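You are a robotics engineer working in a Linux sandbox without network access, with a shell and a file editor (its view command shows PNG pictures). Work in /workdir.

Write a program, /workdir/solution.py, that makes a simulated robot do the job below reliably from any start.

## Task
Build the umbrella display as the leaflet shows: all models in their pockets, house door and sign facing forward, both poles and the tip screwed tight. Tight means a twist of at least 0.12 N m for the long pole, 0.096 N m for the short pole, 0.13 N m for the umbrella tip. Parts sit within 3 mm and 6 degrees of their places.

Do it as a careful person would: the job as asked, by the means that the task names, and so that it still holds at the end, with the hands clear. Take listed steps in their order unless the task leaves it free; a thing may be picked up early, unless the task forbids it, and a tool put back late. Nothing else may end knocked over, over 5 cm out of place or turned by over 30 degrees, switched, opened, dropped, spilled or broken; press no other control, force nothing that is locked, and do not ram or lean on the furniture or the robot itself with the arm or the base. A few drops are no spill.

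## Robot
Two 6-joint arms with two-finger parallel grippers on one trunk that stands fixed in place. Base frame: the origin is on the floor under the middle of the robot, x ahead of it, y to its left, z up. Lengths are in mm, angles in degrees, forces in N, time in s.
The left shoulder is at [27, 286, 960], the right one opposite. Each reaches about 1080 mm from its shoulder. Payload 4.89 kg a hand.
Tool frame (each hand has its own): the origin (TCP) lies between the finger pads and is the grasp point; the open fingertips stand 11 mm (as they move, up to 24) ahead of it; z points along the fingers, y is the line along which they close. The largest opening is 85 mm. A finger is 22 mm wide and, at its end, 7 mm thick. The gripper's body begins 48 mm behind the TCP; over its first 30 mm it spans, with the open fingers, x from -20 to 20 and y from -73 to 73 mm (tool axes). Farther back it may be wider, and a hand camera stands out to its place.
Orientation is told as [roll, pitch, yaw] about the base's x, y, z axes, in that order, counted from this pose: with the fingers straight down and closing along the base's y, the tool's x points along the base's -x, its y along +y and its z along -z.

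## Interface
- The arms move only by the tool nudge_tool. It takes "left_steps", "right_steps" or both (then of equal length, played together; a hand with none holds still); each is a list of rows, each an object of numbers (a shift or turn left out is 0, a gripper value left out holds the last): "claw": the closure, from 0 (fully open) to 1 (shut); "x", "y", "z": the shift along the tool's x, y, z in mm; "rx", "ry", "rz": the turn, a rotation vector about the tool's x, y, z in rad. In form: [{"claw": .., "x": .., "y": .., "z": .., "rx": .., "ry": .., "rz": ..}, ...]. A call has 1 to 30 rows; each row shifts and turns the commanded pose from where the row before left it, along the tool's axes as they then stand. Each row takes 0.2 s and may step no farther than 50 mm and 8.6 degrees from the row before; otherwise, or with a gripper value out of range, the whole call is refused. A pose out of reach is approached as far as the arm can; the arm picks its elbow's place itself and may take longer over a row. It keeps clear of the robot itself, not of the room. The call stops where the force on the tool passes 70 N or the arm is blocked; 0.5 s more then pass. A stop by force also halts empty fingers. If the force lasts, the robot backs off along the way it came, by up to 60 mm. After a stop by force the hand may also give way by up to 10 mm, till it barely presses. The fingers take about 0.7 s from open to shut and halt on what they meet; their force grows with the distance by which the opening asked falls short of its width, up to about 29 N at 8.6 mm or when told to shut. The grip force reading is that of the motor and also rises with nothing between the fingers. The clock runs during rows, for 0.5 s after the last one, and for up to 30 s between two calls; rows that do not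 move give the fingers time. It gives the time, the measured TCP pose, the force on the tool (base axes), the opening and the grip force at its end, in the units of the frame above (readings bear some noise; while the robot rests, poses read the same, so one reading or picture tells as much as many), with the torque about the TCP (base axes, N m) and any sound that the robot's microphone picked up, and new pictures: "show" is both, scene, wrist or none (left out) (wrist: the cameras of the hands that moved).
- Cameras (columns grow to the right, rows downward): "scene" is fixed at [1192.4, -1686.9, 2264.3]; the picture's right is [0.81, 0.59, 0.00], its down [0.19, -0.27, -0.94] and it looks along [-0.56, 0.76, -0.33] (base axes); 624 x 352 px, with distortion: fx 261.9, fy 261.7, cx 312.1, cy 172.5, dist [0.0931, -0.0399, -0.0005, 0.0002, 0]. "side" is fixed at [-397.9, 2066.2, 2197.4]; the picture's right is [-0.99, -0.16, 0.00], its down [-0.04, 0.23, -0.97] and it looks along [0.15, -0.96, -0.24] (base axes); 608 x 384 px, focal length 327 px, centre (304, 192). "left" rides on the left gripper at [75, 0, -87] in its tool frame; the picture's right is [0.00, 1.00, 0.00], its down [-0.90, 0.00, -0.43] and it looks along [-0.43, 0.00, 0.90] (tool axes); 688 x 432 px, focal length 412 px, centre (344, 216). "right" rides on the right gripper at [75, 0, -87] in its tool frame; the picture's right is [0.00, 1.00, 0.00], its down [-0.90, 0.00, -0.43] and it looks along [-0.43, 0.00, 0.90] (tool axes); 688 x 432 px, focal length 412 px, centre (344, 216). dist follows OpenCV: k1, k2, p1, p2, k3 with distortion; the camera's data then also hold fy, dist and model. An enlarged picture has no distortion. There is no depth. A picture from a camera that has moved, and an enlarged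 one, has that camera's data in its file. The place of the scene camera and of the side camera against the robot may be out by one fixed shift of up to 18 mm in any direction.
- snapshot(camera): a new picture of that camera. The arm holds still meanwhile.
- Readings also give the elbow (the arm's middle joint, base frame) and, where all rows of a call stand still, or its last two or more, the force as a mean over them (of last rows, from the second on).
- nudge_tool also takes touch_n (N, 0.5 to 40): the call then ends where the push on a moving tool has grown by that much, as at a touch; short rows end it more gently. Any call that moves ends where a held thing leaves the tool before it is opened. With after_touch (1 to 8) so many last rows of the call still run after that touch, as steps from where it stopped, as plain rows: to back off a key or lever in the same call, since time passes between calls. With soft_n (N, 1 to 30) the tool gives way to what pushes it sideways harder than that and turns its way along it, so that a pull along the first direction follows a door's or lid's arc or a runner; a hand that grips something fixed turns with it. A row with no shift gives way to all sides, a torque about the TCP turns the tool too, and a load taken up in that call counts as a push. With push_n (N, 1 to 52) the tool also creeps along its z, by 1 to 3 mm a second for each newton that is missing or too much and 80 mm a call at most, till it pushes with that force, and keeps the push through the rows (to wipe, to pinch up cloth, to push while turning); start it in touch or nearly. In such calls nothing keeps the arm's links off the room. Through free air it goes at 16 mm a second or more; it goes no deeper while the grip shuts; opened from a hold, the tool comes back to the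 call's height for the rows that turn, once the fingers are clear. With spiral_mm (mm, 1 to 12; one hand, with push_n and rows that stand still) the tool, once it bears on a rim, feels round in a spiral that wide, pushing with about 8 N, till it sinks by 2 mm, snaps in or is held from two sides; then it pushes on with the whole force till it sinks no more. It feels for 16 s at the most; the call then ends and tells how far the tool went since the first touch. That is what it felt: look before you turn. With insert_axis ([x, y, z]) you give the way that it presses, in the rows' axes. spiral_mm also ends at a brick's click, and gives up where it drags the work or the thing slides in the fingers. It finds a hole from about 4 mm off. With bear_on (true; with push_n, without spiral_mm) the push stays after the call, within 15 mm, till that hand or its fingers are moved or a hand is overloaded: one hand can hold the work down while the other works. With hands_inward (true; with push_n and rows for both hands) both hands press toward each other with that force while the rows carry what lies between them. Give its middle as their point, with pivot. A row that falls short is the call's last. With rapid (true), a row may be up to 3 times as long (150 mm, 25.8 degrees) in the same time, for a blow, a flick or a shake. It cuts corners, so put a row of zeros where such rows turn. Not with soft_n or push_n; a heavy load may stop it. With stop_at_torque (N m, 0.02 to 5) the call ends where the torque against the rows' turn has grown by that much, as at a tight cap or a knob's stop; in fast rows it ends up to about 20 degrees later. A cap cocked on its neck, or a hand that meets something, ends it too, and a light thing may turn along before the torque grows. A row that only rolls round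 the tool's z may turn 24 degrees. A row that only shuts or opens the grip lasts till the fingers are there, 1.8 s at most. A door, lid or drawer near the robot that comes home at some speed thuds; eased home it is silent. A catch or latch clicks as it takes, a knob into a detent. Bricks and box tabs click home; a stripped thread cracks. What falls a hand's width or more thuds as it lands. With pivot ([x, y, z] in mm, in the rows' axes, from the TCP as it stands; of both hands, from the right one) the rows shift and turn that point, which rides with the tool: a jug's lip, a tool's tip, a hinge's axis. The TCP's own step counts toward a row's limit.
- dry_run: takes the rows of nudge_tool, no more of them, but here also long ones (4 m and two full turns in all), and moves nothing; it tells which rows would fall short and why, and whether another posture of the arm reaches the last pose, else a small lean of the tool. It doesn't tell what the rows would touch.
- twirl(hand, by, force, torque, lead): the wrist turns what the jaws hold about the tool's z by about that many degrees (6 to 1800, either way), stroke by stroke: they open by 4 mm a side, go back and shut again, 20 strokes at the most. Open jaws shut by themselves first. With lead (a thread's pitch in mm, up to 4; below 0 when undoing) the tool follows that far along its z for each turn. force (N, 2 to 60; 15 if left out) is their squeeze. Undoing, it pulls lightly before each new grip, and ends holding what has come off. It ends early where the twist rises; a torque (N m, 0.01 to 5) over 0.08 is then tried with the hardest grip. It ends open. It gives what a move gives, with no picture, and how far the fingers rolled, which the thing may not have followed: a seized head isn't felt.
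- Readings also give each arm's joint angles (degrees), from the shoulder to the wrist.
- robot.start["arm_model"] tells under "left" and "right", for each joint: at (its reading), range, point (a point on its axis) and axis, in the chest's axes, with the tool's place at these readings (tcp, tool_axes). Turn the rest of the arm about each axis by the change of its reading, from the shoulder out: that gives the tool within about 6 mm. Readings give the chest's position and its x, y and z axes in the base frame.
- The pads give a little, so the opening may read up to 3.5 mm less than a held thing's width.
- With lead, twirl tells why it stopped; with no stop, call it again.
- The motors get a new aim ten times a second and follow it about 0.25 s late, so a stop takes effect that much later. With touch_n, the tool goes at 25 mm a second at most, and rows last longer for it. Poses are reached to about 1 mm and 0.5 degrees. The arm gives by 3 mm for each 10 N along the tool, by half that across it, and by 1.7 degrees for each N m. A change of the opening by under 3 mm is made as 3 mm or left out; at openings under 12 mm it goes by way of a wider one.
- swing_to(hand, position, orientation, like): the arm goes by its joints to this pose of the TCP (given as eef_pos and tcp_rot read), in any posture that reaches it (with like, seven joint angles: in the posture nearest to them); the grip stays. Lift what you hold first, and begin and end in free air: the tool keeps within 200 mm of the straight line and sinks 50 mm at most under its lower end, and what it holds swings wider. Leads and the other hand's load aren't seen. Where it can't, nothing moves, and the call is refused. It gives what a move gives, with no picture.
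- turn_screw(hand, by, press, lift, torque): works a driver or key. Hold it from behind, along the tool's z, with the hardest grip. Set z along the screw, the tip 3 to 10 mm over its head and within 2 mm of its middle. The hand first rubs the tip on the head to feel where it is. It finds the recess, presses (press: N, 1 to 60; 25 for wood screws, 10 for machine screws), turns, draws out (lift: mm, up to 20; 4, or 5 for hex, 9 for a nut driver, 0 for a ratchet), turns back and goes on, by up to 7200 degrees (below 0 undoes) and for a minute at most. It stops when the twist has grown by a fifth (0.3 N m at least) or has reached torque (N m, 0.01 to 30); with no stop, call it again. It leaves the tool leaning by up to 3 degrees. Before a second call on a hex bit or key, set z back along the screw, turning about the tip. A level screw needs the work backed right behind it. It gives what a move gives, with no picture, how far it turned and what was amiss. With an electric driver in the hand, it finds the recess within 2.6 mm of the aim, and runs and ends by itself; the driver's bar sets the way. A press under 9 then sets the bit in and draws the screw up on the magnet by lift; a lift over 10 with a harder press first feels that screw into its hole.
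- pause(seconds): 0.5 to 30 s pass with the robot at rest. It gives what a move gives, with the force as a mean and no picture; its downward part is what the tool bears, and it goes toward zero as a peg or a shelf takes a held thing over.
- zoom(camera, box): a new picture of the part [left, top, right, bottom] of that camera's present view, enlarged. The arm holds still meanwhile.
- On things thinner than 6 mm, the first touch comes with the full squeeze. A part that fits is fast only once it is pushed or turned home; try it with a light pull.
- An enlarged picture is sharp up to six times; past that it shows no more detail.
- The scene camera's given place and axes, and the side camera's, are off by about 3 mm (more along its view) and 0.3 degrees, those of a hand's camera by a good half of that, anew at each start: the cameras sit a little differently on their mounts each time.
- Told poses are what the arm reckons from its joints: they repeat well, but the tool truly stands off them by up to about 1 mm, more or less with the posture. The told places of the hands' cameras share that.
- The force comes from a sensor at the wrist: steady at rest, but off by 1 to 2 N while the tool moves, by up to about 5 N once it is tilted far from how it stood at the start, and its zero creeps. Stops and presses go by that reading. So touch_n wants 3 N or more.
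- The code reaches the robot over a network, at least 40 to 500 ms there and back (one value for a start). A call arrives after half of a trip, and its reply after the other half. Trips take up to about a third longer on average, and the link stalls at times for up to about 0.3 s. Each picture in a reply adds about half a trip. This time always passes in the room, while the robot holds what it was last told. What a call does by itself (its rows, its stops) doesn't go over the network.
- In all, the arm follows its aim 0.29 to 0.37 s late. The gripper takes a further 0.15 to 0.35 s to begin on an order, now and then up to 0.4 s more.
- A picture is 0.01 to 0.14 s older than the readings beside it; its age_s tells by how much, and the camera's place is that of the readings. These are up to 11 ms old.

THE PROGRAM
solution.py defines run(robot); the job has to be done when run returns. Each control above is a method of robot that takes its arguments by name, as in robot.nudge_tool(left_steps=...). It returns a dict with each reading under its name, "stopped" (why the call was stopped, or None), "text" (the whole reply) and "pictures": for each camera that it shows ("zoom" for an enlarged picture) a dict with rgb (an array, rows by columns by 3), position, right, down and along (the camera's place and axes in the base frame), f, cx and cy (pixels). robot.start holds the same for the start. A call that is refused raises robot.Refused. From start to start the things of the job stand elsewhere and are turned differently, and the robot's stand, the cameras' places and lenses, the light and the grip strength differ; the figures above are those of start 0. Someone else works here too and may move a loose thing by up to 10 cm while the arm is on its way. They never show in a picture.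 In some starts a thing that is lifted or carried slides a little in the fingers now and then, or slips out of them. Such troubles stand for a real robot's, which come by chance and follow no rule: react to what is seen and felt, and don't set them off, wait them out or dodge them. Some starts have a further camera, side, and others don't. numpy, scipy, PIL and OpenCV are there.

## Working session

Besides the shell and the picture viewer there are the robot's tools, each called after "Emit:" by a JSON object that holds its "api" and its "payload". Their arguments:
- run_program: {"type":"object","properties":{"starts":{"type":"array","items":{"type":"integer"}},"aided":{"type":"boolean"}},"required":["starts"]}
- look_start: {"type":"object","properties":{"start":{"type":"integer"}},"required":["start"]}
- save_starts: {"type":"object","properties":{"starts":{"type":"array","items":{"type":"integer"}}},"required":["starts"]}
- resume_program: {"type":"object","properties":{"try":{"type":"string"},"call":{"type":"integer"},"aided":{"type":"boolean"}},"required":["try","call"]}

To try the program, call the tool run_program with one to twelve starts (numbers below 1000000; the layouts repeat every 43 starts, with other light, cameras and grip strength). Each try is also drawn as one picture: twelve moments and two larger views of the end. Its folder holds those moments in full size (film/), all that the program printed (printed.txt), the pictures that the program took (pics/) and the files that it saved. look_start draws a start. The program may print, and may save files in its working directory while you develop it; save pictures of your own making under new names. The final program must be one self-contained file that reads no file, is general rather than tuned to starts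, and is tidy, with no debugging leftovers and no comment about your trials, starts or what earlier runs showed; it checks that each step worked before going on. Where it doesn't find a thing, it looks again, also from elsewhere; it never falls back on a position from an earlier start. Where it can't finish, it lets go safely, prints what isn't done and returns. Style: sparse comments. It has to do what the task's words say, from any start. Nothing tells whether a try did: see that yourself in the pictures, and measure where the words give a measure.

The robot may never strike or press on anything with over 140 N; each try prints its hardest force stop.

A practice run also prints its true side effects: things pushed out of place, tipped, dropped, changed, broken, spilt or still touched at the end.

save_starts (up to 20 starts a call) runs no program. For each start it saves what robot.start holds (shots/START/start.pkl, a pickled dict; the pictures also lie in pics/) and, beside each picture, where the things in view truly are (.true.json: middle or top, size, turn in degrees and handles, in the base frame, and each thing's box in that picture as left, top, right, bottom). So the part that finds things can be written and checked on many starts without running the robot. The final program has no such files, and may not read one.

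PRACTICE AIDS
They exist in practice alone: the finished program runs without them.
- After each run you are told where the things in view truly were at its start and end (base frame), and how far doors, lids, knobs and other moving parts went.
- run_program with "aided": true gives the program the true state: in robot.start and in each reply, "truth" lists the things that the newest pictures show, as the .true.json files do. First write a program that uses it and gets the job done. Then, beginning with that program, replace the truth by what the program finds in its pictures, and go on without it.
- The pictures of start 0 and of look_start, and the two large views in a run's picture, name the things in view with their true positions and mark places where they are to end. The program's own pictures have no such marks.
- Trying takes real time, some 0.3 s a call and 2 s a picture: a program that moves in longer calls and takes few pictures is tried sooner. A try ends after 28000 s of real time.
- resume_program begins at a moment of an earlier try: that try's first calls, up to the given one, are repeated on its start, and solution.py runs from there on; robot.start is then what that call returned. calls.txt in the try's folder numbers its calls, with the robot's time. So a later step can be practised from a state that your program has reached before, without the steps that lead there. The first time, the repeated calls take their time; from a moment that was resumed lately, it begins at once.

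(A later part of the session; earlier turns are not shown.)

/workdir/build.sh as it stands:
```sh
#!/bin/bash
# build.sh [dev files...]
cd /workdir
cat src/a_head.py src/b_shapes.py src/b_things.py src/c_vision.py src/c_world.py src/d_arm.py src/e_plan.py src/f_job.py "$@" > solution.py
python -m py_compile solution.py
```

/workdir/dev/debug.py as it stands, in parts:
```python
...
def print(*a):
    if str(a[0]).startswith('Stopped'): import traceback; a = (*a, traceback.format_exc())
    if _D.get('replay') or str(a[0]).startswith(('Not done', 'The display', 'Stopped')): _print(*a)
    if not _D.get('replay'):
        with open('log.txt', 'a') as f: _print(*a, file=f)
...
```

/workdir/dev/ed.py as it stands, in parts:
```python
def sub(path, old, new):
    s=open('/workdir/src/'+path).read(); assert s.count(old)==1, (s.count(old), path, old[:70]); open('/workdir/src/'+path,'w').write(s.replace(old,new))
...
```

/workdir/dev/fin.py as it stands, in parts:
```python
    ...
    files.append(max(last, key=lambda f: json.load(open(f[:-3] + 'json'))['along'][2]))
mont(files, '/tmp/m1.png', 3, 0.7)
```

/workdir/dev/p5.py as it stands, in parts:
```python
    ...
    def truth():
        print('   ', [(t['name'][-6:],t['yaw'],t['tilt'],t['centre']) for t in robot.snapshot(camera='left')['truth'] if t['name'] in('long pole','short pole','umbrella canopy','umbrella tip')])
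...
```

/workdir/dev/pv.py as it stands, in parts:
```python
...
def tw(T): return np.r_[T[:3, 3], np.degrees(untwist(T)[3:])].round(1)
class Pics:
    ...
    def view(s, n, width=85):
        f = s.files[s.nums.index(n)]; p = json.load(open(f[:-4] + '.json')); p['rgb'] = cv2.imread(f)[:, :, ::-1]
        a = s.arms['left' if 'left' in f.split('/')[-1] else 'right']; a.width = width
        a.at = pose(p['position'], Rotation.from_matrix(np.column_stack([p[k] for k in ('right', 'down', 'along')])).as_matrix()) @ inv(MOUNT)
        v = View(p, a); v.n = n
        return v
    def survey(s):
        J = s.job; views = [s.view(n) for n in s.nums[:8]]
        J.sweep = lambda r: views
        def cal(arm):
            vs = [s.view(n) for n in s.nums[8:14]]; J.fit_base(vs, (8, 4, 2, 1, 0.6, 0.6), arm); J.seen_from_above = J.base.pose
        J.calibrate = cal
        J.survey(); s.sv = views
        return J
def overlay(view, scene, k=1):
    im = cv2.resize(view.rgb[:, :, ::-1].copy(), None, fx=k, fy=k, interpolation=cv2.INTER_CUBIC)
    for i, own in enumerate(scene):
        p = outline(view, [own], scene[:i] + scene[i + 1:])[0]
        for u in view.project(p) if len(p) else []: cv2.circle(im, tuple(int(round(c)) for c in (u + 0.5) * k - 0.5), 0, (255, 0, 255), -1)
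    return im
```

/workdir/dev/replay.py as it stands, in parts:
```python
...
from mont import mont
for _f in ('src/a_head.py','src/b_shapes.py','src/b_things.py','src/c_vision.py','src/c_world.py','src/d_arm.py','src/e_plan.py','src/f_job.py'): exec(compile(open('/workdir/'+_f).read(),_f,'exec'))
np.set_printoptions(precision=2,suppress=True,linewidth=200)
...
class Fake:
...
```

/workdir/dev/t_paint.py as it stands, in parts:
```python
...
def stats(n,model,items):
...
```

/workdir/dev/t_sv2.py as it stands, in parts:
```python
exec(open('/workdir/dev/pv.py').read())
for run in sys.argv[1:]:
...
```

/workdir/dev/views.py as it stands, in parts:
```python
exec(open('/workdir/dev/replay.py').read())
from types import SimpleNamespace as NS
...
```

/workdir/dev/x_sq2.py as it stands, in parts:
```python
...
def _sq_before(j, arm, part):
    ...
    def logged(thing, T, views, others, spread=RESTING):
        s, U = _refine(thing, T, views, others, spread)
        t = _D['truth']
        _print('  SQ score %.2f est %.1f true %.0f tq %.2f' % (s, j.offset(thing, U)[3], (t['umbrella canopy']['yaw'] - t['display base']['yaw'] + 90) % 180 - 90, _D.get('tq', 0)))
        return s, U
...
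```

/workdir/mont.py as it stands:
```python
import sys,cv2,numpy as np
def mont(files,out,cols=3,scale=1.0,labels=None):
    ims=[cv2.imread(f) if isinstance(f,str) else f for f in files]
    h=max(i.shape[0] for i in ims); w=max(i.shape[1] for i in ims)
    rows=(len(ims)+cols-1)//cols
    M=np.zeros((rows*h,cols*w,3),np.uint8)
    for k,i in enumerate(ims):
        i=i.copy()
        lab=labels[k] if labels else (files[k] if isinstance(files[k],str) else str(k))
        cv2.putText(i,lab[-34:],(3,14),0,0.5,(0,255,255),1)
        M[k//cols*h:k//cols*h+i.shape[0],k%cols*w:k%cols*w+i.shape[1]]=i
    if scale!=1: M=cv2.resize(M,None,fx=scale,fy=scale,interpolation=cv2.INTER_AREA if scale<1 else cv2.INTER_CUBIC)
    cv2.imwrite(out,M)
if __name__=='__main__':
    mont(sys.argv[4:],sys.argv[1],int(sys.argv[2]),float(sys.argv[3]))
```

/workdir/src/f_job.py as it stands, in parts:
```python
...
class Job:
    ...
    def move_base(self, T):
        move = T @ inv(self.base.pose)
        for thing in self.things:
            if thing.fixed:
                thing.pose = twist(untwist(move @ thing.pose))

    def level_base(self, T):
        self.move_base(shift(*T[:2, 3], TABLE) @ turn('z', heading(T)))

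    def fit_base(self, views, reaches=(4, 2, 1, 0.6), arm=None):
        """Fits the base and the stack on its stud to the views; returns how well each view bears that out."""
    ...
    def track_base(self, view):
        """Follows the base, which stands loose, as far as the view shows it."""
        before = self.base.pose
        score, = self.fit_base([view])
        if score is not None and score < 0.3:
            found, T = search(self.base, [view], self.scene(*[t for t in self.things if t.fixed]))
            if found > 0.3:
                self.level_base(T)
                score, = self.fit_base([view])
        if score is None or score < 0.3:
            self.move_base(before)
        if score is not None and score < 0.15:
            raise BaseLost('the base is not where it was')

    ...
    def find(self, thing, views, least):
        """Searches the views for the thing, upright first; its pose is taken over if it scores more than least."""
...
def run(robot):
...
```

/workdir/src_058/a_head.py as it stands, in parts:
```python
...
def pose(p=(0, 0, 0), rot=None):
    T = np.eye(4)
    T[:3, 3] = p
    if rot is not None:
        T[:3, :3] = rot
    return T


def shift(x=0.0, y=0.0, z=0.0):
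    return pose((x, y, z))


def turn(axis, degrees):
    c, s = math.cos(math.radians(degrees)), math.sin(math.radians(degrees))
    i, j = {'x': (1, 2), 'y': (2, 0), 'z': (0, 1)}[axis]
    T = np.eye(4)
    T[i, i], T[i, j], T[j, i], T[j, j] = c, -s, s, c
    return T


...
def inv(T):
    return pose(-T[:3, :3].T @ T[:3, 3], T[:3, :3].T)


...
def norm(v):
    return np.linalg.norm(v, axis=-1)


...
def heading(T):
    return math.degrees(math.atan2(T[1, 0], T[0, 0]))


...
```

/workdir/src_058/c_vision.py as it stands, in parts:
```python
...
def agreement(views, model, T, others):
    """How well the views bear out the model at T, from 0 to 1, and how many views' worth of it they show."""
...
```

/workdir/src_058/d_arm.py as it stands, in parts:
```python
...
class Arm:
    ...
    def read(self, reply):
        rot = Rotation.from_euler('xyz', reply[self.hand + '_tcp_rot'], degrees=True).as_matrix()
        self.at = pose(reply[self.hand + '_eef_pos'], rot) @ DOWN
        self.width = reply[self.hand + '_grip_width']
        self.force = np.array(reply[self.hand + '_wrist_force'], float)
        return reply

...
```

```bash
cd /workdir && cat > dev/t_289.py <<'EOF'
exec(open('/workdir/dev/pv.py').read())
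P = Pics('059_start289'); J = P.job
print(P.nums[:18])
fb = J.fit_base
def logged(views, *a, **k):
    b = J.base.pose; r = fb(views, *a, **k)
    print('fit', [v.n for v in views], b[:2, 3], round(heading(b), 1), '->', J.base.pose[:2, 3], round(heading(J.base.pose), 1), np.array([x or 0 for x in r]), 'lens', tw(J.left.lens_fix))
    return r
J.fit_base = logged
P.survey()
house = J.models[0]
ims = []
for n in (40, 43, 47, 50):
    v = P.view(n, 85 if n < 45 else 55); J.track_base(v); ims.append(overlay(v, [(J.base.model, J.base.pose)])[::-1, ::-1].copy())
J.find(house, [P.view(40), P.view(43)], 0.3)
v = P.view(57, 34); hold = inv(v.tool) @ house.pose; house.pose = None
J.left.load, J.left.hold = house, hold
for n in (61, 64):
    v = P.view(n, 34); J.track_base(v); ims.append(overlay(v, [(J.base.model, J.base.pose), (house.model, v.tool @ hold)])[::-1, ::-1].copy())
    print('house at', (v.tool @ hold)[:3, 3], 'seat', (J.base.pose @ house.seat)[:3, 3])
mont(ims, '/tmp/m1.png', 3, 0.8)
EOF
python dev/t_289.py
```

```text
[2, 5, 7, 10, 12, 15, 17, 20, 25, 27, 30, 32, 35, 37, 40, 43, 47, 50]
fit [25, 27, 30, 32, 35, 37] [720.76 155.26] -90.5 -> [720.56 154.94] -89.8 [0.9  0.91 0.93 0.95 0.77 0.94] lens [ 0.9 -1.  -2.5 -0.2 -0.1 -0. ]
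fit [40] [720.56 154.94] -89.8 -> [721.15 155.52] -89.8 [0.97] lens [ 0.9 -1.  -2.5 -0.2 -0.1 -0. ]
fit [43] [721.15 155.52] -89.8 -> [721.45 155.53] -89.9 [0.9] lens [ 0.9 -1.  -2.5 -0.2 -0.1 -0. ]
fit [47] [721.45 155.53] -89.9 -> [722.96 154.34] -89.9 [0.77] lens [ 0.9 -1.  -2.5 -0.2 -0.1 -0. ]
fit [50] [722.96 154.34] -89.9 -> [724.61 153.25] -89.8 [0] lens [ 0.9 -1.  -2.5 -0.2 -0.1 -0. ]
fit [61] [722.96 154.34] -89.9 -> [720.07 154.62] -89.9 [0.96] lens [ 0.9 -1.  -2.5 -0.2 -0.1 -0. ]
house at [755.95 209.14 781.24] seat [751.8  208.75 756.18]
fit [64] [720.07 154.62] -89.9 -> [720.14 154.62] -89.8 [0.96] lens [ 0.9 -1.  -2.5 -0.2 -0.1 -0. ]
house at [757.04 209.59 766.6 ] seat [751.84 208.77 756.18]
```

```bash
cd /workdir && cat >> dev/t_289.py <<'EOF'
print('---- from a drifted estimate')
good = J.base.pose
for start in ((724.6, 153.3), (725.5, 153), (727, 155), (720, 161), (714, 155)):
    J.level_base(shift(*start) @ turn('z', -89.8))
    for n in (61, 64): J.track_base(P.view(n, 34))
    J.level_base(shift(*start) @ turn('z', -89.8))
    print('   wide'); J.fit_base([P.view(61, 34)], (10, 7, 4, 2, 1, 0.6))
J.level_base(good); J.left.load = None
for n in (40, 43, 47, 50, 57):
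    v = P.view(n, 85 if n < 45 else 55 if n < 55 else 34); print(n, agreement([v], J.base.model, good, []))
EOF
python dev/t_289.py | sed -n '/----/,$p' | sed 's/ lens.*//'
```

```text
---- from a drifted estimate
fit [61] [724.6 153.3] -89.8 -> [727.35 154.7 ] -89.9 [0.5]
fit [64] [727.35 154.7 ] -89.9 -> [728.97 154.7 ] -89.8 [0.48]
   wide
fit [61] [724.6 153.3] -89.8 -> [720.07 154.62] -89.9 [0.96]
fit [61] [725.5 153. ] -89.8 -> [727.39 154.7 ] -89.9 [0.5]
fit [64] [727.39 154.7 ] -89.9 -> [728.97 154.7 ] -89.8 [0.48]
   wide
fit [61] [725.5 153. ] -89.8 -> [720.07 154.62] -89.9 [0.96]
fit [61] [727. 155.] -89.8 -> [728.82 154.72] -89.9 [0.47]
fit [64] [728.82 154.72] -89.9 -> [728.99 154.71] -89.8 [0.48]
   wide
fit [61] [727. 155.] -89.8 -> [720.08 154.62] -89.9 [0.96]
fit [61] [720. 161.] -89.8 -> [719.94 160.72] -89.9 [0.27]
fit [61] [720.08 154.58] -89.8 -> [720.06 154.62] -89.9 [0.96]
fit [64] [720.06 154.62] -89.9 -> [720.14 154.62] -89.8 [0.96]
   wide
fit [61] [720. 161.] -89.8 -> [720.06 154.63] -89.9 [0.96]
fit [61] [714. 155.] -89.8 -> [715.28 154.69] -89.9 [0.52]
fit [64] [715.28 154.69] -89.9 -> [720.14 154.63] -89.8 [0.96]
   wide
fit [61] [714. 155.] -89.8 -> [720.06 154.62] -89.9 [0.96]
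40 (np.float64(0.39196248724315175), np.float64(0.43381180223285487))
43 (np.float64(0.377473249066569), np.float64(0.6488625123639961))
47 (np.float64(0.3590022995836138), np.float64(0.3150984682713348))
50 (np.float64(0.0), 0.0)
57 (np.float64(0.0), 0.0)
```

```bash
cd /workdir && python - <<'EOF'
exec(open('dev/ed.py').read())
sub('f_job.py', """        score, = self.fit_base([view])
        if score is not None and score < 0.3:
            found,""", """        score, = self.fit_base([view])
        if score is not None and score < 0.7:  # it may have settled on a neighbouring edge
            near = score, self.base.pose
            wider, = self.fit_base([view], (10, 7, 4, 2, 1, 0.6))
            score, T = (wider, self.base.pose) if (wider or 0) > score + 0.2 else near
            self.move_base(T)
        if score is not None and score < 0.3:
            found,""")
EOF
python dev/t_289.py | sed -n '/----/,$p' | sed 's/ lens.*//' | head -8; cat dev/replay.py; nproc
```

```text
---- from a drifted estimate
fit [61] [724.6 153.3] -89.8 -> [727.35 154.7 ] -89.9 [0.5]
fit [61] [727.35 154.7 ] -89.9 -> [720.07 154.62] -89.9 [0.96]
fit [64] [720.07 154.62] -89.9 -> [720.14 154.62] -89.8 [0.96]
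   wide
fit [61] [724.6 153.3] -89.8 -> [720.07 154.62] -89.9 [0.96]
fit [61] [725.5 153. ] -89.8 -> [727.39 154.7 ] -89.9 [0.5]
fit [61] [727.39 154.7 ] -89.9 -> [720.08 154.62] -89.9 [0.96]
# exec after setting RUN; gives Fake robot; play(RUN, upto) runs the current source against the recorded replies
import pickle,glob,sys,time,os
sys.path.insert(0,'/workdir')
from mont import mont
for _f in ('src/a_head.py','src/b_shapes.py','src/b_things.py','src/c_vision.py','src/c_world.py','src/d_arm.py','src/e_plan.py','src/f_job.py'): exec(compile(open('/workdir/'+_f).read(),_f,'exec'))
np.set_printoptions(precision=2,suppress=True,linewidth=200)
class Done(BaseException): pass
def records(run):
    out=[]
    with open(run+'/replies.pkl','rb') as f:
        while True:
            try: out.append(pickle.load(f))
            except EOFError: break
    pics=[p for p in sorted(glob.glob(run+'/pics/*.png'),key=lambda p:int(os.path.basename(p).split('_')[0])) if not os.path.basename(p).startswith('000')]
    for k,kw,o in out[1:]:
        for c,p in o['pictures'].items(): p['file']=pics.pop(0)
    return out
class Fake:
    class Refused(Exception): pass
    def __init__(s,run,upto=10**9):
        s.rec=records(run); s.start=s.rec[0][2]; s.i=0; s.upto=upto
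    def __getattr__(s,k):
        def f(**kw):
            s.i+=1
            if s.i>=len(s.rec) or s.i>s.upto: raise Done()
            k2,kw2,o=s.rec[s.i]
            if k2!=k: print('DIVERGED at',s.i,k,k2); raise Done()
            for c,p in o['pictures'].items(): p['rgb']=cv2.imread(p['file'])[:,:,::-1]
            return o
        return f
def draw(view,own,others,reach=1.0,k=1):
    im=cv2.resize(view.rgb[:,:,::-1].copy(),None,fx=k,fy=k,interpolation=cv2.INTER_CUBIC)
    p,n,t,w,d=trace(view,own,others,reach); u=view.project(p); q=u+n*(t-(u*n).sum(1))[:,None]
    for a,b,ww,dd in zip(u,q,w,d):
        cv2.circle(im,tuple(np.rint((a+.5)*k-.5).astype(int)),1 if k>1 else 0,(0,255,255) if dd else (255,255,0),-1)
        if ww>.12: cv2.line(im,tuple(np.rint((a+.5)*k-.5).astype(int)),tuple(np.rint((b+.5)*k-.5).astype(int)),(255,0,255),1)
    return np.ascontiguousarray(im[::-1,::-1])
2
```

```bash
cd /workdir && cat > dev/t_wide.py <<'EOF'
exec(open('/workdir/dev/replay.py').read().replace("'src/", "'src_058/"))
RUN = sys.argv[1]; fake = Fake(RUN); truth = {}
old = Job.track_base; stats = [0, 0]
def track(j, view):
    for t in fake.rec[fake.i][2].get('truth', []): truth[t['name']] = t
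    before = j.base.pose; stats[0] += 1
    score, = j.fit_base([view])
    if score is not None and score < 0.7:
        stats[1] += 1; near = j.base.pose
        wider, = j.fit_base([view], (10, 7, 4, 2, 1, 0.6))
        if (wider or 0) > score + 0.2:
            c = truth['display base']['centre'][:2]
            print(RUN[5:], fake.i, j.current and j.current.name, '%.2f -> %.2f' % (score, wider), 'err %.1f -> %.1f' % (norm(near[:2, 3] - c), norm(j.base.pose[:2, 3] - c)))
    j.move_base(before)
    old(j, view)
Job.track_base = track
try: run(fake)
except Done: pass
print(RUN[5:], 'looks, low:', stats, 'of', fake.i, len(fake.rec))
EOF
ls -d runs/057_* | OMP_NUM_THREADS=1 timeout 570 xargs -P2 -n1 python dev/t_wide.py 2>&1 | cut -c1-120 | tail -40
```

```text
canopy: the canopy met something above its place
DIVERGED at 325 nudge_tool snapshot
057_start217 looks, low: [73, 5] of 325 415
canopy: the canopy met something above its place
DIVERGED at 321 nudge_tool snapshot
057_start162 looks, low: [72, 3] of 321 414
sign: stopped in row 5 (left hand): the held thing left the tool; the commanded pose is now the measured one
canopy: the canopy met something above its place
DIVERGED at 359 nudge_tool snapshot
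057_start230 looks, low: [82, 4] of 359 478
sign: the arm fell short
DIVERGED at 106 nudge_tool snapshot
057_start252 looks, low: [18, 3] of 106 450
long pole: stopped in row 13 (right hand): the held thing left the tool; the commanded pose is now the measured one
canopy: the canopy met something above its place
DIVERGED at 374 nudge_tool snapshot
057_start77 looks, low: [79, 2] of 374 491
house: the house met something above its place
house: stopped in row 6 (left hand): the held thing left the tool; the commanded pose is now the measured one
sign: stopped in row 4 (left hand): the held thing left the tool; the commanded pose is now the measured one
sign: stopped in row 12 (left hand): the held thing left the tool; the commanded pose is now the measured one
sign: the arm fell short
canopy: the canopy met something above its place
DIVERGED at 610 nudge_tool snapshot
057_start40 looks, low: [123, 29] of 610 715
```

```bash
cd /workdir && ./build.sh && awk 'length>120' solution.py | wc -l && diff final_candidate_3.py solution.py; cp -r src src_061; cp solution.py final_candidate_4.py
```

```text
0
1232a1233,1237
>         if score is not None and score < 0.7:  # it may have settled on a neighbouring edge
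>             near = score, self.base.pose
>             wider, = self.fit_base([view], (10, 7, 4, 2, 1, 0.6))
>             score, T = (wider, self.base.pose) if (wider or 0) > score + 0.2 else near
>             self.move_base(T)
```

Emit:
{"api": "run_program", "payload": {"starts": [332,301,303,308,313,319,325,335,338,341,343,777001]}}

```text
start 332: the program ran to its end; ended at 1181 s after 418 calls; force stops 0; side effects: none; picture: runs/061_start332/film.png
truly, at the start (base frame, mm): display house middle [562.0, 152.0, 763.0], turned 28.0 degrees; display boat middle [631.0, -62.0, 755.0], turned 60.0 degrees; display car middle [545.0, -132.0, 755.0], turned 55.0 degrees; display sign middle [578.0, 376.0, 760.0], turned 107.0 degrees; foot ring middle [588.0, 239.0, 745.0], turned -100.0 degrees; umbrella canopy middle [774.0, 402.0, 768.0], turned -143.0 degrees; long pole middle [776.0, -124.0, 789.0], turned -115.0 degrees; short pole middle [798.0, -77.0, 788.0], turned -115.0 degrees; pole board middle [798.0, -77.0, 753.0], turned -115.0 degrees; display base middle [720.0, 155.0, 759.0], turned -90.0 degrees; memory stick middle [675.0, 575.0, 773.0], turned -90.0 degrees; antenna middle [745.0, 575.0, 778.0], turned -90.0 degrees
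truly, at the end (base frame, mm): display house middle [752.0, 209.0, 777.0], turned -90.0 degrees; display boat middle [754.0, 103.0, 769.0], turned -90.0 degrees; display car middle [694.0, 155.0, 769.0], turned -90.0 degrees; display sign middle [651.0, 155.0, 774.0], turned -90.0 degrees; umbrella canopy middle [740.0, 155.0, 880.0], turned 90.0 degrees; umbrella tip middle [740.0, 155.0, 923.0], turned 154.0 degrees; driving monitor middle [645.0, 630.0, 768.0], turned -90.0 degrees
car: the car has moved
The display is built.

start 301: the program ran to its end; ended at 1205 s after 432 calls; force stops 0; side effects: none; picture: runs/061_start301/film.png
truly, at the start (base frame, mm): display house middle [889.0, -81.0, 763.0], turned -31.0 degrees; display boat middle [614.0, -132.0, 755.0], turned -130.0 degrees; display car middle [618.0, 133.0, 755.0], turned 160.0 degrees; display sign middle [587.0, 315.0, 760.0], turned -137.0 degrees; foot ring middle [638.0, -65.0, 745.0], turned -6.0 degrees; umbrella canopy middle [798.0, 382.0, 768.0], turned -161.0 degrees; long pole middle [763.0, -153.0, 789.0], turned -106.0 degrees; short pole middle [777.0, -103.0, 788.0], turned -106.0 degrees; umbrella tip middle [787.0, -215.0, 755.0], turned 27.0 degrees; pole board middle [777.0, -103.0, 753.0], turned -106.0 degrees; display base middle [770.0, 105.0, 759.0], turned -90.0 degrees
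truly, at the end (base frame, mm): display house middle [802.0, 159.0, 777.0], turned -90.0 degrees; display boat middle [804.0, 53.0, 769.0], turned -91.0 degrees; display car middle [744.0, 105.0, 769.0], turned -90.0 degrees; display sign middle [701.0, 105.0, 774.0], turned -90.0 degrees; umbrella canopy middle [790.0, 105.0, 880.0], turned 90.0 degrees; long pole middle [790.0, 105.0, 809.0], turned -95.0 degrees; umbrella tip middle [790.0, 105.0, 923.0], turned 62.0 degrees
The display is built.

start 303: the program ran to its end; ended at 1212 s after 434 calls; force stops 0; side effects: none; picture: runs/061_start303/film.png
truly, at the start (base frame, mm): display house middle [439.0, -112.0, 763.0], turned -123.0 degrees; display boat middle [455.0, -220.0, 755.0], turned -19.0 degrees; display car middle [609.0, 102.0, 755.0], turned -124.0 degrees; display sign middle [667.0, 169.0, 760.0], turned 114.0 degrees; foot ring middle [780.0, 277.0, 745.0], turned 155.0 degrees; umbrella canopy middle [890.0, 93.0, 768.0], turned -123.0 degrees; long pole middle [595.0, -306.0, 789.0], turned -119.0 degrees; short pole middle [621.0, -260.0, 788.0], turned -119.0 degrees; umbrella tip middle [545.0, -211.0, 749.0], turned 147.0 degrees; pole board middle [621.0, -260.0, 753.0], turned -119.0 degrees; leaflet middle [845.0, -300.0, 873.0], turned -139.0 degrees; display base middle [689.0, -46.0, 759.0], turned -135.0 degrees
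truly, at the end (base frame, mm): display house middle [751.0, -31.0, 777.0], turned -135.0 degrees; display boat middle [676.0, -107.0, 769.0], turned -135.0 degrees; display car middle [671.0, -28.0, 769.0], turned -135.0 degrees; display sign middle [641.0, 3.0, 774.0], turned -135.0 degrees; umbrella canopy middle [704.0, -60.0, 879.0], turned -134.0 degrees; umbrella tip middle [703.0, -60.0, 923.0], turned 139.0 degrees
The display is built.

start 308: the program ran to its end; ended at 1641 s after 528 calls; force stops 0; side effects: none; picture: runs/061_start308/film.png
truly, at the start (base frame, mm): display house middle [595.0, -4.0, 763.0], turned 41.0 degrees; display boat middle [605.0, -138.0, 755.0], turned -146.0 degrees; display car middle [728.0, -72.0, 755.0], turned 113.0 degrees; display sign middle [586.0, 127.0, 760.0], turned 105.0 degrees; foot ring middle [930.0, 186.0, 745.0], turned -43.0 degrees; umbrella canopy middle [771.0, 348.0, 768.0], turned -168.0 degrees; long pole middle [905.0, -174.0, 789.0], turned -60.0 degrees; short pole middle [879.0, -129.0, 788.0], turned -60.0 degrees; umbrella tip middle [791.0, -135.0, 749.0], turned 167.0 degrees; pole board middle [879.0, -129.0, 753.0], turned -60.0 degrees; display base middle [770.0, 105.0, 759.0], turned -90.0 degrees
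truly, at the end (base frame, mm): display house middle [802.0, 159.0, 777.0], turned -90.0 degrees; display boat middle [804.0, 53.0, 769.0], turned -90.0 degrees; display car middle [744.0, 105.0, 769.0], turned -90.0 degrees; display sign middle [701.0, 105.0, 774.0], turned -90.0 degrees; foot ring middle [790.0, 105.0, 765.0], turned -83.0 degrees; umbrella canopy middle [790.0, 105.0, 880.0], turned 92.0 degrees; umbrella tip middle [790.0, 105.0, 923.0], turned 170.0 degrees; driving monitor middle [695.0, 580.0, 768.0], turned -90.0 degrees
house: stopped in row 17 (left hand): the held thing left the tool; the commanded pose is now the measured one
boat: the boat has moved
The display is built.

start 313: the program ran to its end; ended at 1260 s after 465 calls; force stops 0; side effects: none; picture: runs/061_start313/film.png
truly, at the start (base frame, mm): display house middle [711.0, -92.0, 763.0], turned 127.0 degrees; display boat middle [598.0, -171.0, 755.0], turned -151.0 degrees; display car middle [592.0, 137.0, 755.0], turned 41.0 degrees; display sign middle [621.0, 314.0, 760.0], turned 29.0 degrees; foot ring middle [612.0, 384.0, 745.0], turned -176.0 degrees; umbrella canopy middle [829.0, 380.0, 768.0], turned -114.0 degrees; long pole middle [874.0, -180.0, 789.0], turned -79.0 degrees; short pole middle [864.0, -129.0, 788.0], turned -79.0 degrees; umbrella tip middle [689.0, 235.0, 749.0], turned -119.0 degrees; memory stick middle [725.0, 525.0, 773.0], turned -90.0 degrees; driving monitor middle [695.0, 580.0, 768.0], turned -90.0 degrees; antenna middle [795.0, 525.0, 778.0], turned -90.0 degrees; driving monitor middle [760.0, 580.0, 768.0], turned -90.0 degrees; plug-in holder middle [760.0, 558.0, 750.0], turned -90.0 degrees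; display base middle [770.0, 105.0, 759.0], turned -90.0 degrees
truly, at the end (base frame, mm): display house middle [802.0, 159.0, 777.0], turned -90.0 degrees; display boat middle [804.0, 53.0, 769.0], turned -90.0 degrees; display car middle [744.0, 105.0, 769.0], turned -90.0 degrees; display sign middle [701.0, 105.0, 774.0], turned -90.0 degrees; umbrella canopy middle [790.0, 105.0, 880.0], turned 92.0 degrees; umbrella tip middle [790.0, 105.0, 923.0], turned 167.0 degrees; driving monitor middle [695.0, 580.0, 768.0], turned -90.0 degrees
car: stopped in row 6 (left hand): the held thing left the tool; the commanded pose is now the measured one
canopy: stopped in row 4 (left hand): the held thing left the tool; the commanded pose is now the measured one
The display is built.

start 319: the program ran to its end; ended at 1306 s after 474 calls; force stops 0; side effects: none; picture: runs/061_start319/film.png
truly, at the start (base frame, mm): display house middle [584.0, -248.0, 763.0], turned 171.0 degrees; display boat middle [623.0, -97.0, 755.0], turned 156.0 degrees; display car middle [709.0, -193.0, 755.0], turned 94.0 degrees; display sign middle [600.0, 130.0, 760.0], turned 123.0 degrees; foot ring middle [602.0, 295.0, 745.0], turned 53.0 degrees; umbrella canopy middle [781.0, 272.0, 768.0], turned -82.0 degrees; long pole middle [819.0, -261.0, 789.0], turned -92.0 degrees; short pole middle [821.0, -209.0, 788.0], turned -92.0 degrees; umbrella tip middle [715.0, -318.0, 755.0], turned -170.0 degrees; display base middle [770.0, 5.0, 759.0], turned -90.0 degrees; pole board middle [821.0, -209.0, 753.0], turned -92.0 degrees; leaflet middle [1018.0, -86.0, 873.0], turned -88.0 degrees; driving monitor middle [695.0, 480.0, 768.0],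 turned -90.0 degrees; plug-in holder middle [760.0, 458.0, 750.0], turned -90.0 degrees; driving monitor middle [760.0, 480.0, 768.0], turned -90.0 degrees
truly, at the end (base frame, mm): display house middle [802.0, 59.0, 777.0], turned -90.0 degrees; display boat middle [804.0, -47.0, 769.0], turned -90.0 degrees; display car middle [745.0, 5.0, 769.0], turned -90.0 degrees; display sign middle [701.0, 6.0, 777.0], turned -90.0 degrees; foot ring middle [790.0, 5.0, 765.0], turned 13.0 degrees; umbrella canopy middle [791.0, 5.0, 880.0], turned -88.0 degrees; umbrella tip middle [791.0, 5.0, 923.0], turned -157.0 degrees
sign: the sign has moved
car: the car has moved
The display is built.

start 325: the program ran to its end; ended at 1206 s after 468 calls; force stops 0; side effects: none; picture: runs/061_start325/film.png
truly, at the start (base frame, mm): display house middle [867.0, -48.0, 763.0], turned 12.0 degrees; display boat middle [603.0, -175.0, 755.0], turned -168.0 degrees; display car middle [601.0, 141.0, 755.0], turned -143.0 degrees; display sign middle [626.0, 408.0, 760.0], turned 19.0 degrees; foot ring middle [664.0, -115.0, 745.0], turned 134.0 degrees; umbrella canopy middle [832.0, 384.0, 768.0], turned 0.0 degrees; long pole middle [751.0, -158.0, 789.0], turned -77.0 degrees; short pole middle [739.0, -107.0, 788.0], turned -77.0 degrees; umbrella tip middle [698.0, -96.0, 749.0], turned -8.0 degrees; display base middle [770.0, 105.0, 759.0], turned -90.0 degrees; memory stick middle [725.0, 525.0, 773.0], turned -90.0 degrees; antenna middle [795.0, 525.0, 778.0], turned -90.0 degrees; driving monitor middle [695.0, 580.0, 768.0], turned -90.0 degrees; plug-in holder middle [760.0, 558.0, 750.0], turned -90.0 degrees; pole board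 middle [739.0, -107.0, 753.0], turned -77.0 degrees; driving monitor middle [760.0, 580.0, 768.0], turned -90.0 degrees
truly, at the end (base frame, mm): display house middle [802.0, 159.0, 777.0], turned -90.0 degrees; display boat middle [804.0, 53.0, 769.0], turned -90.0 degrees; display car middle [745.0, 105.0, 769.0], turned -90.0 degrees; display sign middle [702.0, 105.0, 774.0], turned -90.0 degrees; umbrella canopy middle [791.0, 105.0, 880.0], turned -91.0 degrees; umbrella tip middle [790.0, 105.0, 923.0], turned 125.0 degrees; driving monitor middle [695.0, 580.0, 768.0], turned -90.0 degrees
tip: the fingers did not shut on the tip as they should
The display is built.

start 335: the program ran to its end; ended at 1463 s after 513 calls; force stops 0; side effects: none; picture: runs/061_start335/film.png
truly, at the start (base frame, mm): display house middle [761.0, -146.0, 763.0], turned -50.0 degrees; display boat middle [1007.0, -177.0, 755.0], turned -134.0 degrees; display car middle [606.0, -30.0, 755.0], turned 32.0 degrees; display sign middle [664.0, -152.0, 760.0], turned -152.0 degrees; foot ring middle [645.0, 132.0, 745.0], turned 16.0 degrees; umbrella canopy middle [788.0, 267.0, 768.0], turned -179.0 degrees; long pole middle [840.0, -262.0, 789.0], turned -90.0 degrees; short pole middle [840.0, -210.0, 788.0], turned -90.0 degrees; pole board middle [840.0, -210.0, 753.0], turned -90.0 degrees; display base middle [770.0, 5.0, 759.0], turned -90.0 degrees
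truly, at the end (base frame, mm): display house middle [802.0, 59.0, 777.0], turned -90.0 degrees; display car middle [744.0, 5.0, 769.0], turned -90.0 degrees; display sign middle [701.0, 5.0, 774.0], turned -90.0 degrees; umbrella canopy middle [790.0, 5.0, 879.0], turned 88.0 degrees; umbrella tip middle [790.0, 5.0, 923.0], turned 113.0 degrees
tip: the tip can not be set down as it is held
The display is built.

start 338: the program ran to its end; ended at 1386 s after 509 calls; force stops 0; side effects: none; picture: runs/061_start338/film.png
truly, at the start (base frame, mm): display house middle [541.0, 150.0, 763.0], turned -17.0 degrees; display boat middle [897.0, -37.0, 755.0], turned 79.0 degrees; display car middle [896.0, -180.0, 755.0], turned 139.0 degrees; display sign middle [894.0, -292.0, 760.0], turned -109.0 degrees; foot ring middle [910.0, 66.0, 745.0], turned -13.0 degrees; umbrella canopy middle [714.0, -360.0, 768.0], turned 104.0 degrees; long pole middle [723.0, 169.0, 789.0], turned 106.0 degrees; short pole middle [737.0, 119.0, 788.0], turned 106.0 degrees; umbrella tip middle [591.0, -194.0, 749.0], turned -52.0 degrees; leaflet middle [436.0, -169.0, 873.0], turned 84.0 degrees; display base middle [730.0, -105.0, 759.0], turned 90.0 degrees; pole board middle [737.0, 119.0, 753.0], turned 106.0 degrees; antenna middle [705.0, -525.0, 778.0], turned 90.0 degrees
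truly, at the end (base frame, mm): display house middle [697.0, -159.0, 777.0], turned 90.0 degrees; display boat middle [695.0, -52.0, 769.0], turned 90.0 degrees; display car middle [755.0, -105.0, 769.0], turned 89.0 degrees; display sign middle [798.0, -104.0, 774.0], turned 90.0 degrees; umbrella canopy middle [709.0, -105.0, 880.0], turned 92.0 degrees; umbrella tip middle [709.0, -105.0, 923.0], turned -179.0 degrees; leaflet middle [451.0, -795.0, 873.0], turned 90.0 degrees; driving monitor middle [675.0, -580.0, 768.0], turned 90.0 degrees
boat: the boat has moved
foot ring: the foot ring has moved
The display is built.

start 341: the program ran to its end; ended at 1366 s after 467 calls; force stops 0; side effects: none; picture: runs/061_start341/film.png
truly, at the start (base frame, mm): display house middle [721.0, -142.0, 763.0], turned -145.0 degrees; display boat middle [632.0, -72.0, 755.0], turned 2.0 degrees; display car middle [594.0, -171.0, 755.0], turned -110.0 degrees; display sign middle [910.0, 148.0, 760.0], turned 99.0 degrees; foot ring middle [596.0, 1.0, 745.0], turned -113.0 degrees; umbrella canopy middle [799.0, 318.0, 768.0], turned -170.0 degrees; long pole middle [826.0, -212.0, 789.0], turned -75.0 degrees; short pole middle [813.0, -162.0, 788.0], turned -75.0 degrees; umbrella tip middle [596.0, 8.0, 759.0], turned 6.0 degrees; display base middle [770.0, 55.0, 759.0], turned -90.0 degrees; pole board middle [813.0, -162.0, 753.0], turned -75.0 degrees
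truly, at the end (base frame, mm): display house middle [802.0, 109.0, 777.0], turned -90.0 degrees; display boat middle [805.0, 3.0, 769.0], turned -90.0 degrees; display car middle [745.0, 55.0, 769.0], turned -90.0 degrees; display sign middle [701.0, 55.0, 774.0], turned -90.0 degrees; foot ring middle [791.0, 55.0, 765.0], turned 106.0 degrees; umbrella canopy middle [790.0, 54.0, 880.0], turned 89.0 degrees; umbrella tip middle [790.0, 55.0, 923.0], turned 46.0 degrees; driving monitor middle [695.0, 530.0, 768.0], turned -90.0 degrees
house: the house has moved
The display is built.

start 343: the program ran to its end; ended at 1354 s after 495 calls; force stops 0; side effects: none; picture: runs/061_start343/film.png
truly, at the start (base frame, mm): display house middle [632.0, 43.0, 763.0], turned -106.0 degrees; display boat middle [679.0, -247.0, 755.0], turned 116.0 degrees; display car middle [672.0, -163.0, 755.0], turned 58.0 degrees; display sign middle [588.0, 203.0, 760.0], turned -74.0 degrees; foot ring middle [633.0, -32.0, 745.0], turned -116.0 degrees; umbrella canopy middle [776.0, 274.0, 768.0], turned -6.0 degrees; long pole middle [833.0, -205.0, 789.0], turned -102.0 degrees; short pole middle [844.0, -154.0, 788.0], turned -102.0 degrees; umbrella tip middle [922.0, 149.0, 749.0], turned 47.0 degrees; display base middle [770.0, 55.0, 759.0], turned -90.0 degrees; memory stick middle [725.0, 475.0, 773.0], turned -90.0 degrees; antenna middle [795.0, 475.0, 778.0], turned -90.0 degrees; pole board middle [844.0, -154.0, 753.0], turned -102.0 degrees; driving monitor middle [695.0, 530.0, 768.0], turned -90.0 degrees; plug-in holder middle [760.0, 508.0, 750.0], turned -90.0 degrees; driving monitor middle [760.0, 530.0, 768.0], turned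 -90.0 degrees
truly, at the end (base frame, mm): display house middle [803.0, 109.0, 777.0], turned -90.0 degrees; display boat middle [805.0, 3.0, 769.0], turned -90.0 degrees; display car middle [744.0, 55.0, 769.0], turned -90.0 degrees; display sign middle [701.0, 55.0, 774.0], turned -90.0 degrees; umbrella canopy middle [791.0, 55.0, 880.0], turned 92.0 degrees; umbrella tip middle [791.0, 55.0, 923.0], turned 121.0 degrees
sign: stopped in row 4 (left hand): the held thing left the tool; the commanded pose is now the measured one
The display is built.

start 777001: the program ran to its end; ended at 1369 s after 453 calls; force stops 0; side effects: none; picture: runs/061_start777001/film.png
truly, at the start (base frame, mm): display house middle [761.0, -146.0, 763.0], turned -50.0 degrees; display boat middle [1007.0, -177.0, 755.0], turned -134.0 degrees; display car middle [606.0, -30.0, 755.0], turned 32.0 degrees; display sign middle [664.0, -152.0, 760.0], turned -152.0 degrees; foot ring middle [645.0, 132.0, 745.0], turned 16.0 degrees; umbrella canopy middle [788.0, 267.0, 768.0], turned -179.0 degrees; long pole middle [840.0, -262.0, 789.0], turned -90.0 degrees; short pole middle [840.0, -210.0, 788.0], turned -90.0 degrees; umbrella tip middle [931.0, -105.0, 749.0], turned 22.0 degrees; memory stick middle [725.0, 425.0, 773.0], turned -90.0 degrees; driving monitor middle [695.0, 480.0, 768.0], turned -90.0 degrees; plug-in holder middle [760.0, 458.0, 750.0], turned -90.0 degrees; driving monitor middle [760.0, 480.0, 768.0], turned -90.0 degrees; display base middle [770.0, 5.0, 759.0], turned -90.0 degrees; driving monitor middle [825.0, 480.0, 768.0], turned -90.0 degrees
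truly, at the end (base frame, mm): display house middle [802.0, 60.0, 777.0], turned -90.0 degrees; display boat middle [804.0, -46.0, 769.0], turned -90.0 degrees; display car middle [744.0, 6.0, 769.0], turned -90.0 degrees; display sign middle [701.0, 6.0, 774.0], turned -90.0 degrees; umbrella canopy middle [790.0, 6.0, 880.0], turned 88.0 degrees; long pole middle [790.0, 5.0, 809.0], turned -112.0 degrees; umbrella tip middle [790.0, 6.0, 923.0], turned 161.0 degrees
tip: the tip can not be set down as it is held
The display is built.
```

```bash
cd /workdir && ls && ls -d */ | head -50 && cmp solution.py final_candidate_4.py && wc -l solution.py && cat dev/fin.py
```

```text
__pycache__
brief.sh
build.sh
dev
final_candidate_1.py
final_candidate_2.py
final_candidate_3.py
final_candidate_4.py
mont.py
pics
runs
shots
show.sh
solution.py
src
src_022
src_025
src_027
src_031
src_037
src_041
src_048
src_058
src_061
start0
tab.py
__pycache__/
dev/
pics/
runs/
shots/
src/
src_022/
src_025/
src_027/
src_031/
src_037/
src_041/
src_048/
src_058/
src_061/
start0/
1881 solution.py
import sys, glob, json, cv2, numpy as np
sys.path.insert(0, '/workdir')
from mont import mont
files = []
for d in sorted(glob.glob('runs/%s_*' % sys.argv[1])):
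    last = sorted(glob.glob(d + '/pics/*_left.png') + glob.glob(d + '/pics/*_right.png'))[-3:]
    files.append(max(last, key=lambda f: json.load(open(f[:-3] + 'json'))['along'][2]))
mont(files, '/tmp/m1.png', 3, 0.7)
```

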